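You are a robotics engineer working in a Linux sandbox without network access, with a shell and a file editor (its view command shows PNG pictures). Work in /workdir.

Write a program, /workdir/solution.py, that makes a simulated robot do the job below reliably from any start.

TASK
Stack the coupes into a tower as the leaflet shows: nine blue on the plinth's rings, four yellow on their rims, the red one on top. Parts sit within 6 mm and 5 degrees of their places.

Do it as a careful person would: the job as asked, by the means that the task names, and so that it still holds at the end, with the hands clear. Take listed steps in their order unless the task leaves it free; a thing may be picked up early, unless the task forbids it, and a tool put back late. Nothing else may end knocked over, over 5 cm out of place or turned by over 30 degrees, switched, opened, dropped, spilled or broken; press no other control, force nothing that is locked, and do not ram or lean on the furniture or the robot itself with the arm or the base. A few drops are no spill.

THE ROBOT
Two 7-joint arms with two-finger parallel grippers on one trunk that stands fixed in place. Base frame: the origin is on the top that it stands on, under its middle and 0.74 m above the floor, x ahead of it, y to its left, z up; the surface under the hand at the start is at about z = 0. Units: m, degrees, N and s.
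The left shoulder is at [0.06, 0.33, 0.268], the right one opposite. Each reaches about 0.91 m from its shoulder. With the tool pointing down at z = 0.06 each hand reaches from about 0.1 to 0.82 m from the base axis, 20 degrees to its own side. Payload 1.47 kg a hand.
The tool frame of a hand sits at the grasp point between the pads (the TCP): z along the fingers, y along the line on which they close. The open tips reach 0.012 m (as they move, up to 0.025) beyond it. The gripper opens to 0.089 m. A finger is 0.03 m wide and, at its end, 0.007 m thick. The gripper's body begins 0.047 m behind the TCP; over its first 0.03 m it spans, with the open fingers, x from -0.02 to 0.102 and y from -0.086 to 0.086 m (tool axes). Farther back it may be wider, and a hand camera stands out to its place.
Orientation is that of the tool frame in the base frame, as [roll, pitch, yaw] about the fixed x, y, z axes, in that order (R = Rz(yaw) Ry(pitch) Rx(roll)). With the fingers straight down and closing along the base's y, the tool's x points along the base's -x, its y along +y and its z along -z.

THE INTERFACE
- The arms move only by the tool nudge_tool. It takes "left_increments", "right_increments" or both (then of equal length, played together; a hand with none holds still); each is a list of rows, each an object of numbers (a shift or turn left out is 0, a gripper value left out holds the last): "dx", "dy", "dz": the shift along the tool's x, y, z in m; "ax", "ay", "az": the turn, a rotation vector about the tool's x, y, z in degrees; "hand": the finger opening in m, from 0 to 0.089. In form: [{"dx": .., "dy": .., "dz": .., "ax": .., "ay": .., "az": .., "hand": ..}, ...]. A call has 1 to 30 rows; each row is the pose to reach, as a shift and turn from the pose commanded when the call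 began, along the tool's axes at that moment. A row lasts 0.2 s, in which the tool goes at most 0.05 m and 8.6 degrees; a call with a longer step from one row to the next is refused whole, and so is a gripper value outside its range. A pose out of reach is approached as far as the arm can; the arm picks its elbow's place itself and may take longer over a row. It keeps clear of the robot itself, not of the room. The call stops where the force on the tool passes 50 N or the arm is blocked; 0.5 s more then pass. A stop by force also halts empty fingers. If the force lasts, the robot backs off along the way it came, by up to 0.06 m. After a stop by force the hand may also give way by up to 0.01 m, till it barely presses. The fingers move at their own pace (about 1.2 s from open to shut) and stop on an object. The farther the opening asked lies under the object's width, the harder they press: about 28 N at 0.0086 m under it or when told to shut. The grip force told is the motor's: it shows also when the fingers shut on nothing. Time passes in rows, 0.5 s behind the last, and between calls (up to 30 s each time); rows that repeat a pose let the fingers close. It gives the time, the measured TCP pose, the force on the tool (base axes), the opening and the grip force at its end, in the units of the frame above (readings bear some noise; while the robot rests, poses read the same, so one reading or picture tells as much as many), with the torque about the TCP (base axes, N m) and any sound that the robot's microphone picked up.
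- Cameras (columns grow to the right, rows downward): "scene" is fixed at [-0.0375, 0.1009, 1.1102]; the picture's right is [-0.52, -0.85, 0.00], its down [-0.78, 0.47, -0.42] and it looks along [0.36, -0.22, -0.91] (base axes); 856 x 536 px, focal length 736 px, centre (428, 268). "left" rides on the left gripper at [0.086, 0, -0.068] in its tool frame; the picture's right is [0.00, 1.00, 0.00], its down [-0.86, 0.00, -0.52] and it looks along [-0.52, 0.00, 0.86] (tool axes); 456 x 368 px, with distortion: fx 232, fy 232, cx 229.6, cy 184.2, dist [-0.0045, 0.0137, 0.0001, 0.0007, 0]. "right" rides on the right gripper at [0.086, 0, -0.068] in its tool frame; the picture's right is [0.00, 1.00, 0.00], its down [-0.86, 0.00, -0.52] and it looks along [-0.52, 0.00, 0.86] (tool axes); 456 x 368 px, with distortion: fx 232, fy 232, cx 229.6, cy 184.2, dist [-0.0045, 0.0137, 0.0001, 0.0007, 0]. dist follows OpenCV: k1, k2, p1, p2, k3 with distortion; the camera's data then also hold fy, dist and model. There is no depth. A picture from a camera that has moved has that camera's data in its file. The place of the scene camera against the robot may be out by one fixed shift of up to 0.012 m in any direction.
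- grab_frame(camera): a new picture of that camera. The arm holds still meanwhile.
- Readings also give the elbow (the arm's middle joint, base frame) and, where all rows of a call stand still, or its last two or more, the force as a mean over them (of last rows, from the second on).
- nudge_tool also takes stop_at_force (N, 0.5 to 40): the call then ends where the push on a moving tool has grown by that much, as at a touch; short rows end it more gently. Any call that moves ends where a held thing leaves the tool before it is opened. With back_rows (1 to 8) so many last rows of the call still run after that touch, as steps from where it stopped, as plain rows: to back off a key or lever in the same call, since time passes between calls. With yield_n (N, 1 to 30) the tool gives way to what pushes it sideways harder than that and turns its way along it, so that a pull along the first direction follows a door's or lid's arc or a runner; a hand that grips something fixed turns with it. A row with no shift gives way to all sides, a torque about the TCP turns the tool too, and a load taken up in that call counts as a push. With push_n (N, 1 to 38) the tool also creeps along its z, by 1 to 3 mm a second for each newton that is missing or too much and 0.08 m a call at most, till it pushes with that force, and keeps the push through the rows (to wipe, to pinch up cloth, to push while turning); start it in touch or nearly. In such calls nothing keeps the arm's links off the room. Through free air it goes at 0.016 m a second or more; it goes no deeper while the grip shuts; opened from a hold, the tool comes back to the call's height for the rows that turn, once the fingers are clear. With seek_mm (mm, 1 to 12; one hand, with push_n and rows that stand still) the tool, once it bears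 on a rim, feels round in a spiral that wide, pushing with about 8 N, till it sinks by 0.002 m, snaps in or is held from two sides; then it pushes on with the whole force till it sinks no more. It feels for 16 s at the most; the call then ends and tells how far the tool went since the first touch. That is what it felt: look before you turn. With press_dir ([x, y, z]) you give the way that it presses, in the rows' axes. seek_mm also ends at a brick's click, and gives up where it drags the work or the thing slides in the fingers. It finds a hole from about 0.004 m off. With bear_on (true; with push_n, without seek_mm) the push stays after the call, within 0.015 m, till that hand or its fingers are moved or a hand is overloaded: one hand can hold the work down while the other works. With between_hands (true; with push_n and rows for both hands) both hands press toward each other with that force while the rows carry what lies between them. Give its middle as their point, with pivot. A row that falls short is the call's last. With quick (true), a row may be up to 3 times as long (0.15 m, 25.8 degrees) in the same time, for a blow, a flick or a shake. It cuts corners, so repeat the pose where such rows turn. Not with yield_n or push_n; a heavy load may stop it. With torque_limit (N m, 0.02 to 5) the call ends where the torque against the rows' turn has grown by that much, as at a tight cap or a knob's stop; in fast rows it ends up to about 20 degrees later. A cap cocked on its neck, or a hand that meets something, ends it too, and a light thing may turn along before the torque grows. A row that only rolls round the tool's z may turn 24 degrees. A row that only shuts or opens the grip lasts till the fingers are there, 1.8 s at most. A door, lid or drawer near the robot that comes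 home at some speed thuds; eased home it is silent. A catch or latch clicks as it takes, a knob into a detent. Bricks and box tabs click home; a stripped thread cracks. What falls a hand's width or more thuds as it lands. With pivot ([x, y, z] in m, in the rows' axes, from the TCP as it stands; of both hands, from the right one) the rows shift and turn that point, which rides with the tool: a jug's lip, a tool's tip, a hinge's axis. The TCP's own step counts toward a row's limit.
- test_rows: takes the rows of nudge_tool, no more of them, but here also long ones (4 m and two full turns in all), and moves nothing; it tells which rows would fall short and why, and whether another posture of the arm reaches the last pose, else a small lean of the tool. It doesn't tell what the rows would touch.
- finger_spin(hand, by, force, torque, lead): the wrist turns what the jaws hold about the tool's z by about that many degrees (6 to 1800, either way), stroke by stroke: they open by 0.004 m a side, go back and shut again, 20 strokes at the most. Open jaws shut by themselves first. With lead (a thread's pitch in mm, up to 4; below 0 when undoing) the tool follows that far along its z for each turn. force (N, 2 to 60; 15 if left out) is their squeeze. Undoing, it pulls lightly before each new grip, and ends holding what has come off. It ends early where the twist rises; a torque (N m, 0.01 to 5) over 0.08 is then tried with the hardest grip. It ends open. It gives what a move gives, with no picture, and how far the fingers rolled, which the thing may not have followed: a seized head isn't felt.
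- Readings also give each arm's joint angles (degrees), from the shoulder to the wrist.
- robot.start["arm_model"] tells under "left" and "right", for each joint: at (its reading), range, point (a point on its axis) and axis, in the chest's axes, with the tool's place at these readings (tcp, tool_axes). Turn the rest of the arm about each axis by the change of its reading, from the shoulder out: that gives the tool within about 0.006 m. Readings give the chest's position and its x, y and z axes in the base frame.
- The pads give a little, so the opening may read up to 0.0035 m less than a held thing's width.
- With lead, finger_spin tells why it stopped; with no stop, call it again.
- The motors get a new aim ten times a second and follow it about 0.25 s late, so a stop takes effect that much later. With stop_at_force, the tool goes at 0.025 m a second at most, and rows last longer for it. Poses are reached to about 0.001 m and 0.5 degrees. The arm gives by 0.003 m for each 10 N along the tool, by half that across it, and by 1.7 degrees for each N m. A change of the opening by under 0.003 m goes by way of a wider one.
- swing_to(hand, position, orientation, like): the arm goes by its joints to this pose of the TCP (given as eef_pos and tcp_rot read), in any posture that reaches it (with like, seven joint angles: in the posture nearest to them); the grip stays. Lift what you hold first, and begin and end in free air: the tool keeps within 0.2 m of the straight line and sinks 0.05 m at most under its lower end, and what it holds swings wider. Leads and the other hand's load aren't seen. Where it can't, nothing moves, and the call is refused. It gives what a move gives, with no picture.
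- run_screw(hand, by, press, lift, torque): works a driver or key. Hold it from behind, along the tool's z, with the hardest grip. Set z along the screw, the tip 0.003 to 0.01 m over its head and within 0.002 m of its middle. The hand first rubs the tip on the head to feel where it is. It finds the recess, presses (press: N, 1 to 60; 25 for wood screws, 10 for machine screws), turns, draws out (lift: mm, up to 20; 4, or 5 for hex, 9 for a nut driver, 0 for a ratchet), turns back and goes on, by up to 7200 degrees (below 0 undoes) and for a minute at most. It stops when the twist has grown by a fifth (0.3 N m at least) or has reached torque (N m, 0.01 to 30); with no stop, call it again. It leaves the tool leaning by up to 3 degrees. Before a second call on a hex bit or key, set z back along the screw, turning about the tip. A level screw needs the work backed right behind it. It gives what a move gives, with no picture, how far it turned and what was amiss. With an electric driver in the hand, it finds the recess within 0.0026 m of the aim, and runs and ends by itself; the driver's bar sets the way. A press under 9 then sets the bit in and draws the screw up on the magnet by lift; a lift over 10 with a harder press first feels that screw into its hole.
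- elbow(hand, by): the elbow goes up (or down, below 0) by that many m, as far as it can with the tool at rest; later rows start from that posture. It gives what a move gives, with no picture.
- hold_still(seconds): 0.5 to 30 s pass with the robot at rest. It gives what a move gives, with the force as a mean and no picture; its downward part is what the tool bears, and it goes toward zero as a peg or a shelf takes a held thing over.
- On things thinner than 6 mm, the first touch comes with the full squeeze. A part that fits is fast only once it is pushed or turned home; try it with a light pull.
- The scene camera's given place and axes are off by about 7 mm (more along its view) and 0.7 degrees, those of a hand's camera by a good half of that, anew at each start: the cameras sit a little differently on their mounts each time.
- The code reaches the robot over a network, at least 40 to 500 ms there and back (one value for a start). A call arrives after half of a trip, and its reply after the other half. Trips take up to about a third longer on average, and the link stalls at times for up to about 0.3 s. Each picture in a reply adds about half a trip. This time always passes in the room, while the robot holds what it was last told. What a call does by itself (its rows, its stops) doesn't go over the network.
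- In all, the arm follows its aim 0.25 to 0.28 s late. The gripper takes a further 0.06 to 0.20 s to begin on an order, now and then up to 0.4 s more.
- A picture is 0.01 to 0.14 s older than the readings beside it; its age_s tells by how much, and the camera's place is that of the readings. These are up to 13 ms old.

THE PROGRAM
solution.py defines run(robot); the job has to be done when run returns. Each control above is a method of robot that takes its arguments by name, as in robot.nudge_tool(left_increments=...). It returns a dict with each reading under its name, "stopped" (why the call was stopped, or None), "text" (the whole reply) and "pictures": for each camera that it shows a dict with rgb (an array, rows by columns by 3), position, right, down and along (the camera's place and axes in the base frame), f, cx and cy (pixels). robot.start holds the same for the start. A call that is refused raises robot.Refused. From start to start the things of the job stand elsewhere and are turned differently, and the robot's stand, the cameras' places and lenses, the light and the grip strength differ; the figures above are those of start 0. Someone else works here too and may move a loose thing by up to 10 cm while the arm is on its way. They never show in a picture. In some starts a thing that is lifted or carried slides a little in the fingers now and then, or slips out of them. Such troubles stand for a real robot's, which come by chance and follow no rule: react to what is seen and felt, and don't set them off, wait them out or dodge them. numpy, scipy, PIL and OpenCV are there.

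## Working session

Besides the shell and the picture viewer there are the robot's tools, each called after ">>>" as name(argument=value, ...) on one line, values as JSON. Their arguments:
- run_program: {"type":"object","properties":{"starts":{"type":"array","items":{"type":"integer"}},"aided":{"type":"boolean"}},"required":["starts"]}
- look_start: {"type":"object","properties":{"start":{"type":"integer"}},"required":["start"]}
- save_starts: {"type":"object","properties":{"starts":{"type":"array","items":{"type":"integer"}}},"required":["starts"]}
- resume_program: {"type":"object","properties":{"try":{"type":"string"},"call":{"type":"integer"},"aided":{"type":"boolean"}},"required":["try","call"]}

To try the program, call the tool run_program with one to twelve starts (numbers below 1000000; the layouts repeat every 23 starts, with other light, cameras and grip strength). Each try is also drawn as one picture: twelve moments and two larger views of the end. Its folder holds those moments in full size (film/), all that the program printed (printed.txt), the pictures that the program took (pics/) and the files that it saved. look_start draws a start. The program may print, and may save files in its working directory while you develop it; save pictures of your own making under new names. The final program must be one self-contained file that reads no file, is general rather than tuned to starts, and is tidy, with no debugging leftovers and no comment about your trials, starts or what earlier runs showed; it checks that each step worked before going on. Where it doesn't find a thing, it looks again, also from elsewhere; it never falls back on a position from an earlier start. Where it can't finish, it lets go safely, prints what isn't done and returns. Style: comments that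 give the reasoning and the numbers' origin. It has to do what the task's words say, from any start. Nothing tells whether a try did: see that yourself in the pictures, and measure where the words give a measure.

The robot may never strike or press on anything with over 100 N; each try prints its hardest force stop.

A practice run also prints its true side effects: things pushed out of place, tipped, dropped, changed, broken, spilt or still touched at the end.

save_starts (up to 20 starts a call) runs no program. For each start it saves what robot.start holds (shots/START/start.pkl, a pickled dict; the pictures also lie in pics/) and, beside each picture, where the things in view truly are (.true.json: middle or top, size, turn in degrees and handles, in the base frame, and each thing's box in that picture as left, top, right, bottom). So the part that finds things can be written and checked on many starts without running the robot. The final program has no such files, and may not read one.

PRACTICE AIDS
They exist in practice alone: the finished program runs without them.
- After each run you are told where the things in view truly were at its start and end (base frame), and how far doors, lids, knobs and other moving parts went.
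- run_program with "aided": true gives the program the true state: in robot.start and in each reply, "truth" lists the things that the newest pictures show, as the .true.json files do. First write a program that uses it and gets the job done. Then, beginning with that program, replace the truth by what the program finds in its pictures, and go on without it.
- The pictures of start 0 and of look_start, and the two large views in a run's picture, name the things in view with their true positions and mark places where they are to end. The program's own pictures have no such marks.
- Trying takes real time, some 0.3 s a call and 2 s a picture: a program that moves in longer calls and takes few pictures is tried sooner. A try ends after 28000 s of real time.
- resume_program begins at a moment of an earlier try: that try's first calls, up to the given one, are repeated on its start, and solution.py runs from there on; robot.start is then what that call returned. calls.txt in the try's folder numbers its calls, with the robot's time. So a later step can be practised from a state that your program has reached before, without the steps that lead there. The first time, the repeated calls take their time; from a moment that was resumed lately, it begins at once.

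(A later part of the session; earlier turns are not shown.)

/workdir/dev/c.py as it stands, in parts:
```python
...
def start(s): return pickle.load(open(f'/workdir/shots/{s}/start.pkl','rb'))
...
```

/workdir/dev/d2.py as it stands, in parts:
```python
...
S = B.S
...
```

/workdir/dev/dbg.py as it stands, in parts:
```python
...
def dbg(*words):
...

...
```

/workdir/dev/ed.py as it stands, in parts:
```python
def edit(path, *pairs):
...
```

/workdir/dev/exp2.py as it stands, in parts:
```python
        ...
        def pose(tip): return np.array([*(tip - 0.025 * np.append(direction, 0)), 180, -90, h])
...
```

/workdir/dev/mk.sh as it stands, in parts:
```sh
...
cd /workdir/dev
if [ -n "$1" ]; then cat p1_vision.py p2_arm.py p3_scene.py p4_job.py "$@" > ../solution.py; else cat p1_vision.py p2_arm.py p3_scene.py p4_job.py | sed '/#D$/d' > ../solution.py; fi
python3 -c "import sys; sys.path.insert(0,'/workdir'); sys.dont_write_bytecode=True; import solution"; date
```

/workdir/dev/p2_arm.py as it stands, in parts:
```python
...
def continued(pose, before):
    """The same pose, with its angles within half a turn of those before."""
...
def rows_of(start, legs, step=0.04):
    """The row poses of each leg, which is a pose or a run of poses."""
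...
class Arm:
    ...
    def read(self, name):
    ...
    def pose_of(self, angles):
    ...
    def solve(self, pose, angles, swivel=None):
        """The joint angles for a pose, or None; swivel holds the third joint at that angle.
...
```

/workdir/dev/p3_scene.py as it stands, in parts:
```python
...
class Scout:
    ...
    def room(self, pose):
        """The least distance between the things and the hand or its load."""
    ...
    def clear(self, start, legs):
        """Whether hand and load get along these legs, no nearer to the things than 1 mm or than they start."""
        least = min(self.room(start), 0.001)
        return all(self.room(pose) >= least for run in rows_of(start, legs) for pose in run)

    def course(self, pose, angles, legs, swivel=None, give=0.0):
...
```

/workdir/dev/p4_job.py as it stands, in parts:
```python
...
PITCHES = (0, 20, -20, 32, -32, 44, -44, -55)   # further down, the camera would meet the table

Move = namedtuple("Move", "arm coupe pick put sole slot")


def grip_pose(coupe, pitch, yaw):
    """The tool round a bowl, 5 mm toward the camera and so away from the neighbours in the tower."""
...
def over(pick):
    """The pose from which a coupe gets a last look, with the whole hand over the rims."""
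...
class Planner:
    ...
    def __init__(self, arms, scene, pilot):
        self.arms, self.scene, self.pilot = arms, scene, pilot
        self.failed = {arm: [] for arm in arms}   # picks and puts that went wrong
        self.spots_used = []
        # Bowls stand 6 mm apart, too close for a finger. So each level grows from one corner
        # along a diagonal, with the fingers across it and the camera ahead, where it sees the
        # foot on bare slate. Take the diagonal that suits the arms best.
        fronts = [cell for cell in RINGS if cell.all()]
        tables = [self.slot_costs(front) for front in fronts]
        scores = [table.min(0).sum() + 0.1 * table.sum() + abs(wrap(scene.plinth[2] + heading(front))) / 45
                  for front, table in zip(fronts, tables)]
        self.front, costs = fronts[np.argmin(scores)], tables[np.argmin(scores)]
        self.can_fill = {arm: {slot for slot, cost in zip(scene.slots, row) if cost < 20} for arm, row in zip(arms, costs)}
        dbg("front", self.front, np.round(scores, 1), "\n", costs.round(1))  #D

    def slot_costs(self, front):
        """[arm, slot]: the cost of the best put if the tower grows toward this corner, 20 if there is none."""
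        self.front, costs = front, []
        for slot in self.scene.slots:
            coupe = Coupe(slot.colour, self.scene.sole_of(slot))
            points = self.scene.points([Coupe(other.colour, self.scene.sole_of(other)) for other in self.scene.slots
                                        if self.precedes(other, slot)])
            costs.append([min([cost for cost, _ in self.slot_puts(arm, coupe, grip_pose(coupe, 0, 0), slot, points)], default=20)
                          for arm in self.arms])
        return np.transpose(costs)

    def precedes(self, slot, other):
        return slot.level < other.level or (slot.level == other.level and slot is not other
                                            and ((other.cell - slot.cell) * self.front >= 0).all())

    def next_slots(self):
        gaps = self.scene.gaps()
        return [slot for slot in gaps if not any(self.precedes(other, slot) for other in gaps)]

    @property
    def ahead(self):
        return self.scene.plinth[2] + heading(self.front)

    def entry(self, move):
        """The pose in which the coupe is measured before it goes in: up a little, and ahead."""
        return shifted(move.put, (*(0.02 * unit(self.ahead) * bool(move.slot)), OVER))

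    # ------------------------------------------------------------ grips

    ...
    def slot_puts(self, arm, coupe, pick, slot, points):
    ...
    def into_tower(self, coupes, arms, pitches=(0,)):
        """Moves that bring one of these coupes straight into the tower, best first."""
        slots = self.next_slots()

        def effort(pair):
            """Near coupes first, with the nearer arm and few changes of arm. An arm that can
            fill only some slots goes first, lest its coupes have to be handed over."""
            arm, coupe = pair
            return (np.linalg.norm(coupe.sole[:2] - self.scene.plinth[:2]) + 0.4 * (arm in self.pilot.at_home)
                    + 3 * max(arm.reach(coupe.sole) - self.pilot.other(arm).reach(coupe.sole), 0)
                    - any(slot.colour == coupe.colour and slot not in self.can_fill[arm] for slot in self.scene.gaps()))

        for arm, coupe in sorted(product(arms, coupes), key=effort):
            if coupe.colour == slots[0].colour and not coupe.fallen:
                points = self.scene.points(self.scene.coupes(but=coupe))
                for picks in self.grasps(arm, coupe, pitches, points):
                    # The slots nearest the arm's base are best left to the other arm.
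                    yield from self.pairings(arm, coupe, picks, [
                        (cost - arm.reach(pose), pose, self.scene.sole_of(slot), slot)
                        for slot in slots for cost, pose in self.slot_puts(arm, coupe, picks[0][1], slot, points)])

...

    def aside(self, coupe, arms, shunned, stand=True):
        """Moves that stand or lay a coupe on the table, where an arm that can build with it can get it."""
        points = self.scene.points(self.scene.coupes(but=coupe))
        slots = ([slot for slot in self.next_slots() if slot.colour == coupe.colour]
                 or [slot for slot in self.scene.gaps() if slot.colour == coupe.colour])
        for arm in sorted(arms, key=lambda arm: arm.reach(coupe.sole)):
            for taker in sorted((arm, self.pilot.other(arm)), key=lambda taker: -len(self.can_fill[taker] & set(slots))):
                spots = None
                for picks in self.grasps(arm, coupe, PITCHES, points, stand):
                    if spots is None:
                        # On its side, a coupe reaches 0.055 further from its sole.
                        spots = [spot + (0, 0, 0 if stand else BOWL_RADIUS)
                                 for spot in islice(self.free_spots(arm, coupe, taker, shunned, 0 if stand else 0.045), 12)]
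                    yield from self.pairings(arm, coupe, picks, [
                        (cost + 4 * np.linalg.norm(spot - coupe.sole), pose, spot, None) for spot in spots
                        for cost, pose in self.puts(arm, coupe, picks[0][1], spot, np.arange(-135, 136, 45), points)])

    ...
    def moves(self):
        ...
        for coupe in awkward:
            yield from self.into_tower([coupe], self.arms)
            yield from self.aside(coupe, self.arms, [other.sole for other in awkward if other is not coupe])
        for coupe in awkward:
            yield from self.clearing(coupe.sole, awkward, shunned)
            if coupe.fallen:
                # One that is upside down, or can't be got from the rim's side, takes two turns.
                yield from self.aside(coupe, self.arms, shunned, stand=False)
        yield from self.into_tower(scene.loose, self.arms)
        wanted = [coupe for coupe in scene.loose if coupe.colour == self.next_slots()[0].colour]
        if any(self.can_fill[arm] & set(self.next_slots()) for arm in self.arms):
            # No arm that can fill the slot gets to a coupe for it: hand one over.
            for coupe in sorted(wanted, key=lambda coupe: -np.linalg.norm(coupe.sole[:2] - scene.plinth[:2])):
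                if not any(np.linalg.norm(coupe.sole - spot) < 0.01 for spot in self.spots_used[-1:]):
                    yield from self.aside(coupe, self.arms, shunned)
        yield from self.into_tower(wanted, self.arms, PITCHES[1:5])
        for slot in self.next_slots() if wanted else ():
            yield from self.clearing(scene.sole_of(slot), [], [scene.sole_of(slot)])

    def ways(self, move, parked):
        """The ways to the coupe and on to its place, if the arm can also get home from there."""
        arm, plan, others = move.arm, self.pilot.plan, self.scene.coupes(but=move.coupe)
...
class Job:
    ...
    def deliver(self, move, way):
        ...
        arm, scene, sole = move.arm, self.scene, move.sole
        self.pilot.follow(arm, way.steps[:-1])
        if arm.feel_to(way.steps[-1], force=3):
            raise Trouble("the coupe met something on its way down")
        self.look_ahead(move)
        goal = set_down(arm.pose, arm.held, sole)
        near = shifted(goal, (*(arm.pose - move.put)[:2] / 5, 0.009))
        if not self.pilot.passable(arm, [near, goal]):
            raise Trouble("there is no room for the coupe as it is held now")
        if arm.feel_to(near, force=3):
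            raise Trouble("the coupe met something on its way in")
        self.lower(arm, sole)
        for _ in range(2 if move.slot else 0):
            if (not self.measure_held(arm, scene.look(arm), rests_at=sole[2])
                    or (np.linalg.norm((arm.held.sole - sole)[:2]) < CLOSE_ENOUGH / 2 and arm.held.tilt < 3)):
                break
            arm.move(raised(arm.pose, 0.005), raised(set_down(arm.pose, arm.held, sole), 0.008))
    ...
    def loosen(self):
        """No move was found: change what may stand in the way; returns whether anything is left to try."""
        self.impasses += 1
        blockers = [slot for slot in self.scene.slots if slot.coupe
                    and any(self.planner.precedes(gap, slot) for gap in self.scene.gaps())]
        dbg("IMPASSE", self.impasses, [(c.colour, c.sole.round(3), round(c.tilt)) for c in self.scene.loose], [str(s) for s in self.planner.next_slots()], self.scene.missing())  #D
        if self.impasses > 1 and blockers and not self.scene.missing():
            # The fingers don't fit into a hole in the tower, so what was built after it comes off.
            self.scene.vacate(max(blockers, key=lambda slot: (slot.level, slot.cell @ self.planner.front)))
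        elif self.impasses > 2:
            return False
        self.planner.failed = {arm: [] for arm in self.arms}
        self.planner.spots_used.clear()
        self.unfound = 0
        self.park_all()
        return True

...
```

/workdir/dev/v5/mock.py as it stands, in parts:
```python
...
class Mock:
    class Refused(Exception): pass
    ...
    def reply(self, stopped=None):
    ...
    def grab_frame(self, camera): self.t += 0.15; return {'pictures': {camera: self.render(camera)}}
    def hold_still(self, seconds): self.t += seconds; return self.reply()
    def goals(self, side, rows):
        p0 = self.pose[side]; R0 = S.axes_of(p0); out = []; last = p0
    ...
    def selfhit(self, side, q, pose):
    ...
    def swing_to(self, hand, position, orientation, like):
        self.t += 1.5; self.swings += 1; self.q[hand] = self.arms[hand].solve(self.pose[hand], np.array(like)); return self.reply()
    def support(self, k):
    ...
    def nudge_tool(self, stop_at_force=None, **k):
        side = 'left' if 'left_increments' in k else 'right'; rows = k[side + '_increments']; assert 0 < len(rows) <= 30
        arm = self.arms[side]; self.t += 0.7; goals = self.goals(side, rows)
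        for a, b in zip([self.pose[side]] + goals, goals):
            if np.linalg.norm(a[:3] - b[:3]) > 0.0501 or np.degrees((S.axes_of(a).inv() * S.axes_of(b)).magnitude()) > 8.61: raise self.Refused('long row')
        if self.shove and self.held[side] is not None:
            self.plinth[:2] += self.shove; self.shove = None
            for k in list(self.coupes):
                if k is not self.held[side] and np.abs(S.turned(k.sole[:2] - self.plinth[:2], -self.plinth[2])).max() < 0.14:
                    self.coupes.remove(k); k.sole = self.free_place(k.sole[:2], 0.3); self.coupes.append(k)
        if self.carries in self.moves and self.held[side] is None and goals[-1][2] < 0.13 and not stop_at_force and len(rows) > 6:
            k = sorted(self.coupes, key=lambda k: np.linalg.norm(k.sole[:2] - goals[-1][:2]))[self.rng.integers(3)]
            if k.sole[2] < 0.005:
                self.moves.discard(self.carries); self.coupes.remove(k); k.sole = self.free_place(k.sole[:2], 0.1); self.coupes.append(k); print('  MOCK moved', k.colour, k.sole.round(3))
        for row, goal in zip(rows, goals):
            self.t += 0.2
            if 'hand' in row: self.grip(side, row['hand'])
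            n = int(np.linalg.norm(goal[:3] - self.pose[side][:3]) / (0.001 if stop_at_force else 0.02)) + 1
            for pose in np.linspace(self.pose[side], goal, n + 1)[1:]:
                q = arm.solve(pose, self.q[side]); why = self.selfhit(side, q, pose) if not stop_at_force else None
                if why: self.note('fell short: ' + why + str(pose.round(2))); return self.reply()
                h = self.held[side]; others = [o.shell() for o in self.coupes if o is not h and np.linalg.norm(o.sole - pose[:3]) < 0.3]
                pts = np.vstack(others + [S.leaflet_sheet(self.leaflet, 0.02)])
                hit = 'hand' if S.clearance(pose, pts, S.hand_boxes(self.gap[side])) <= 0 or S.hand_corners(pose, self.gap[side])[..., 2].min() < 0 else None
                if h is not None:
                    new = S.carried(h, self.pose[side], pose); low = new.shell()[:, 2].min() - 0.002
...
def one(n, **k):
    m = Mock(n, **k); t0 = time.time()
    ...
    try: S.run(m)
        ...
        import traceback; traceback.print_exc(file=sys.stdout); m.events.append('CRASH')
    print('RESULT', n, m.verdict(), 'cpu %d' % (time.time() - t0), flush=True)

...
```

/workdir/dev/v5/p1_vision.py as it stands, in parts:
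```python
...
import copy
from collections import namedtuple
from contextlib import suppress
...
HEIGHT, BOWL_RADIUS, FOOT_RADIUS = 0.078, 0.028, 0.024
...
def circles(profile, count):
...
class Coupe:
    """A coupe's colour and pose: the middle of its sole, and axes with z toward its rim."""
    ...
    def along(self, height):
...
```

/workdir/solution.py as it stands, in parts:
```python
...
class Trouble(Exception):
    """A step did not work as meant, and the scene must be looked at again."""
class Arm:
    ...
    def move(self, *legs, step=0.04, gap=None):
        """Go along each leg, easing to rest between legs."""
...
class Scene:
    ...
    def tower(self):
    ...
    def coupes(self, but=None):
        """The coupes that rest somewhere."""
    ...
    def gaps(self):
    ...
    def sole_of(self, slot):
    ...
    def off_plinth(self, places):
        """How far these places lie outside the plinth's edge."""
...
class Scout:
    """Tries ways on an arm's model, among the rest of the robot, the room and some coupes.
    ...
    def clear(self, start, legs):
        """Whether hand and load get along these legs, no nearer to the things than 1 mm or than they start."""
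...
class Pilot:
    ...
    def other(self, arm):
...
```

```bash
cd /workdir/dev; python3 - <<'E'
from ed import edit
edit('p3_scene.py', '''        """Whether hand and load get along these legs, no nearer to the things than 1 mm or than they start."""
        least = min(self.room(start), 0.001)
        return all(self.room(pose) >= least for run in rows_of(start, legs) for pose in run)
''', '''        """Whether hand and load get along these legs; at first they may be as near to a thing as they start."""
        least, rows = min(self.room(start), 0.001), np.vstack(rows_of(start, legs))
        return self.room(rows[-1]) > 0.001 and all(self.room(pose) >= least for pose in rows)
''')
s = open('mock.py').read()
a = s.index("                q = arm.solve(pose, self.q[side]); why =")
b = s.index("        return self.reply()\n    def verdict")
body = s[a:b]
lines = [l[8:] for l in body.splitlines(True)]
lines[0] = lines[0].replace("q = arm.solve(pose, self.q[side]); ", "arm = self.arms[side]; ")
s = s[:a] + "                if (r := self.advance(side, pose, arm.solve(pose, self.q[side]), stop_at_force)): return r\n        return self.reply()\n    def advance(self, side, pose, q, stop_at_force):\n" + ''.join(lines) + s[b + len("        return self.reply()\n"):]
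s = s.replace("""self.t += 1.5; self.swings += 1; self.q[hand] = self.arms[hand].solve(self.pose[hand], np.array(like)); return self.reply()""",
"""self.t += 1.5; self.swings += 1; arm = self.arms[hand]; goal = S.continued(np.append(position, orientation), self.pose[hand])
        q = arm.solve(goal, np.array(like) + self.rng.normal(0, 0.7, 7))
        if q is None or self.selfhit(hand, q, goal): raise self.Refused('cannot')
        for a in np.linspace(self.q[hand], q, 9)[1:]:
            if (r := self.advance(hand, goal if (a == q).all() else S.continued(arm.pose_of(a), self.pose[hand]), a, None)): return r
        return self.reply()""")
open('mock.py', 'w').write(s)
E
./mk.sh dbg.py; sed -n '/def advance/,/def verdict/p' mock.py | cut -c1-150 | head -12
(time python3 d2.py 19 1) > /tmp/o1 2>&1 & (time python3 d2.py 2 0) > /tmp/o2 2>&1; wait; cat /tmp/o1 /tmp/o2
```

```text
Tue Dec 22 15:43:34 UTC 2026
    def advance(self, side, pose, q, stop_at_force):
        arm = self.arms[side]; why = self.selfhit(side, q, pose) if not stop_at_force else None
        if why: self.note('fell short: ' + why + str(pose.round(2))); return self.reply()
        h = self.held[side]; others = [o.shell() for o in self.coupes if o is not h and np.linalg.norm(o.sole - pose[:3]) < 0.3]
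        pts = np.vstack(others + [S.leaflet_sheet(self.leaflet, 0.02)])
        hit = 'hand' if S.clearance(pose, pts, S.hand_boxes(self.gap[side])) <= 0 or S.hand_corners(pose, self.gap[side])[..., 2].min() < 0 else None
        if h is not None:
            new = S.carried(h, self.pose[side], pose); low = new.shell()[:, 2].min() - 0.002
            if low < self.support(h) - 0.0003 and pose[2] < self.pose[side][2] - 1e-4:
                if not stop_at_force: self.note('held rams support')
                return self.reply('touch')
            if new.clearance(pts) <= 0 and np.linalg.norm(new.shell()[::3, None] - pts, axis=-1).min() < 0.002: hit = 'held'
layout 19 mid -0.1 right range [[-175.0, 175.0], [-116.0, 118.0], [-175.0, 175.0], [-3.0, 181.0], [-175.0, 175.0], [-95.0, 178.0], [-175.0, 175.0]]
       -180 -165 -150 -135 -120 -105  -90  -75  -60  -45  -30  -15    0   15   30   45   60   75   90  105  120  135  150  165
0.100   r32  r32  r32  r32    X  r44  r32  r32  r32  r32  r32  r32  r32  r32  r32  r32  r32  r32  r32  r32  r32  r32  r32  r32
0.115   r32 r-44  r32  r32  r32  r20  r20  r20  r20  r20  r20  r20  r20  r20  r20  r20  r20  r20  r20  r20  r32  r32  r32  r20
0.130     .    .  r20  r20  r20  r32  r20  r20  r20  r20  r20  r20  r20  r20  r20  r20  r20  r20  r20  r20  r20  r20  r20    .
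0.160     .    .    .  r20  r20  r20  r20  r20  r20  r20  r20  r20  r20  r20  r20  r20  r20  r20  r20  r20  r20  r20    .    .
0.190     .    .    .    . r-20  r20  r20  r20  r20  r20  r20  r20  r20  r20  r20  r20  r20  r20  r20  r20  r20    .    .    .
0.220     .    .    .    .   r0  r20   r0   r0   r0   r0   r0   r0   r0   r0   r0   r0   r0   r0   r0   r0   r0    .    .    .
0.260     .    .    .    .    .    .   r0    .    .   r0   r0   r0   r0   r0   r0   r0   r0   r0   r0   r0    .    .    .    .

real	2m19.066s
user	2m17.862s
sys	0m0.076s
layout 2 mid 0 left range [[-175.0, 175.0], [-116.0, 118.0], [-175.0, 175.0], [-3.0, 181.0], [-175.0, 175.0], [-95.0, 178.0], [-175.0, 175.0]]
       -180 -165 -150 -135 -120 -105  -90  -75  -60  -45  -30  -15    0   15   30   45   60   75   90  105  120  135  150  165
0.100   l32  l32  l32  l32    X  l44  l32  l32  l32  l32  l32  l32  l32  l32  l32  l32    X    X    X    X  l32  l32  l32  l32
0.115   l20  l32  l32 l-44 l-55  l20  l20  l20  l32  l32  l32  l20  l20  l20  l20  l20  l20  l20    X l-55    X  l32  l32  l20
0.130     .    .  l20  l20  l20  l32  l20  l20  l20  l20  l20  l20  l20  l20  l20  l20  l20 l-32    X l-32  l20  l20  l20    .
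0.160     .    .    . l-20  l20  l20  l20  l20  l20  l20  l20  l20  l20  l20  l20  l20  l20  l20  l20  l20  l20  l20    .    .
0.190     .    .    .    .  l20  l20  l20  l20  l20  l20  l20  l20  l20  l20  l20  l20  l20  l20 l-20  l20  l20    .    .    .
0.220     .    .    .    .  l20  l20   l0    .    .   l0   l0   l0   l0   l0   l0   l0   l0   l0  l44   l0   l0    .    .    .
0.260     .    .    .    .    .    .   l0    .    .    .   l0   l0   l0   l0   l0   l0   l0    .    .    .    .    .    .    .

real	3m19.916s
user	3m18.771s
sys	0m0.076s
```

```bash
cd /workdir/dev; python3 - <<'E'
from ed import edit
edit('p1_vision.py', 'from collections import namedtuple', 'from collections import Counter, namedtuple')
edit('p4_job.py',
'''        self.failed = {arm: [] for arm in arms}   # picks and puts that went wrong
        self.spots_used = []
''', '''        self.forget()
''',
'''    def slot_costs(self, front):
        """[arm, slot]: the cost of the best put if the tower grows toward this corner, 20 if there is none."""
        self.front, costs = front, []
        for slot in self.scene.slots:
            coupe = Coupe(slot.colour, self.scene.sole_of(slot))
            points = self.scene.points([Coupe(other.colour, self.scene.sole_of(other)) for other in self.scene.slots
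                                        if self.precedes(other, slot)])
            costs.append([min([cost for cost, _ in self.slot_puts(arm, coupe, grip_pose(coupe, 0, 0), slot, points)], default=20)
                          for arm in self.arms])
        return np.transpose(costs)
''', '''    def forget(self):
        """Start afresh with what keeps the moves from going round in circles."""
        self.failed = {arm: [] for arm in self.arms}   # picks and puts that went wrong
        self.spots_used = []
        self.stalls = Counter()   # by the tower's size: how often no coupe could go straight in

    def put_cost(self, arm, slot, coupes):
        """The cost of the best put from straight above among these coupes, BARRED if there is none."""
        coupe = Coupe(slot.colour, self.scene.sole_of(slot))
        puts = self.slot_puts(arm, coupe, grip_pose(coupe, 0, 0), slot, self.scene.points(coupes))
        return min([cost for cost, _ in puts], default=BARRED)

    def slot_costs(self, front):
        """[arm, slot]: the put's cost if the tower grows toward this corner."""
        self.front, scene = front, self.scene
        return np.array([[self.put_cost(arm, slot, [Coupe(other.colour, scene.sole_of(other)) for other in scene.slots
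                                                    if self.precedes(other, slot)]) for slot in scene.slots] for arm in self.arms])
''',
'if cost < 20} for arm', 'if cost < BARRED} for arm',
'''
Move = namedtuple(''', '''BARRED = 20.0                  # a cost far over that of any pose that an arm can hold

Move = namedtuple(''',
'''    @property
    def ahead(self):''', '''    def littered(self):
        """Whether a fallen coupe lies where the tower would wall it in."""
        return any(coupe.fallen and self.scene.off_plinth(coupe.along(HEIGHT / 2)) < 0.05 for coupe in self.scene.loose)

    @property
    def ahead(self):''',
'''            if coupe.colour == slots[0].colour and not coupe.fallen:
''', '''            if coupe.colour == slots[0].colour and not coupe.fallen and not self.littered():
''',
'''    def aside(self, coupe, arms, shunned, stand=True):''', '''    def aside(self, coupe, arms, shunned, stand=True, takers=()):''',
'''            for taker in sorted((arm, self.pilot.other(arm)), key''', '''            for taker in takers or sorted((arm, self.pilot.other(arm)), key''',
'''        yield from self.into_tower(scene.loose, self.arms)
        wanted = [coupe for coupe in scene.loose if coupe.colour == self.next_slots()[0].colour]
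        if any(self.can_fill[arm] & set(self.next_slots()) for arm in self.arms):
            # No arm that can fill the slot gets to a coupe for it: hand one over.
            for coupe in sorted(wanted, key=lambda coupe: -np.linalg.norm(coupe.sole[:2] - scene.plinth[:2])):
                if not any(np.linalg.norm(coupe.sole - spot) < 0.01 for spot in self.spots_used[-1:]):
                    yield from self.aside(coupe, self.arms, shunned)
        yield from self.into_tower(wanted, self.arms, PITCHES[1:5])
        for slot in self.next_slots() if wanted else ():
''', '''        yield from self.into_tower(scene.loose, self.arms)
        slots = self.next_slots()
        wanted = [coupe for coupe in scene.loose if coupe.colour == slots[0].colour and not self.littered()]
        takers = [arm for arm in self.arms if any(self.put_cost(arm, slot, scene.coupes()) < BARRED for slot in slots)]
        self.stalls[len(scene.tower())] += 1
        if takers and self.stalls[len(scene.tower())] < 3:
            # No arm that can fill a slot gets to a coupe for it: hand one over.
            for coupe in sorted(wanted, key=lambda coupe: -np.linalg.norm(coupe.sole[:2] - scene.plinth[:2])):
                if not any(np.linalg.norm(coupe.sole - spot) < 0.01 for spot in self.spots_used[-1:]):
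                    yield from self.aside(coupe, self.arms, shunned, takers=takers)
        yield from self.into_tower(wanted, self.arms, PITCHES[1:5])
        for slot in slots if wanted else ():
''',
'''                    and any(self.planner.precedes(gap, slot) for gap in self.scene.gaps())]''',
'''                    and (self.planner.littered() or any(self.planner.precedes(gap, slot) for gap in self.scene.gaps()))]''',
'''            # The fingers don't fit into a hole in the tower, so what was built after it comes off.
''', '''            # The fingers don't fit into a hole in the tower, or round a coupe that lies against
            # it. So the tower comes down, from where it ended, till they do.
''',
'''        self.planner.failed = {arm: [] for arm in self.arms}
        self.planner.spots_used.clear()
''', '''        self.planner.forget()
''',
'''            raise Trouble("there is no room for the coupe as it is held now")''', '''            dbg("  impassable", arm.pose.round(3), goal.round(3), move.put.round(3), *Scout.why)  #D
            raise Trouble("there is no room for the coupe as it is held now")''')
edit('mock.py', "    print('RESULT', n,", "    print('RESULT', os.environ.get('TAG', ''), n,")
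E
./mk.sh dbg.py; cat > all.sh <<'E'
#!/bin/bash
# usage: all.sh tag starts...
tag=$1; shift; mkdir -p /tmp/mock/$tag; cd /workdir/dev; cp ../solution.py /tmp/mock/$tag/solution.py
printf '%s\n' "$@" | SOL=/tmp/mock/$tag xargs -P 2 -I{} sh -c "timeout 900 python3 -u mock.py {} > /tmp/mock/$tag/{}.txt 2>&1"
./sum.sh $tag "$@"
E
cat > sum.sh <<'E'
#!/bin/bash
tag=$1; shift
for n in "$@"; do f=/tmp/mock/$tag/$n.txt; echo "$n: $(tail -1 $f | cut -c8-240 | sed 's/ pics.*swings/ sw/; s/events=\[\]//') no=$(grep -c '  no ' $f) tr=$(grep -c TROUBLE $f) det=$(grep -c DETOUR $f) imp=$(grep -c IMPASSE $f)"; done
E
chmod +x sum.sh; nohup ./all.sh g f4 f9 f13 f16 f17 f19 f21 f23 f24 f28 f31 f39 f47 f49 f50 > /tmp/g.out 2>&1 &
```

```text
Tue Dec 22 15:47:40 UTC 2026
```

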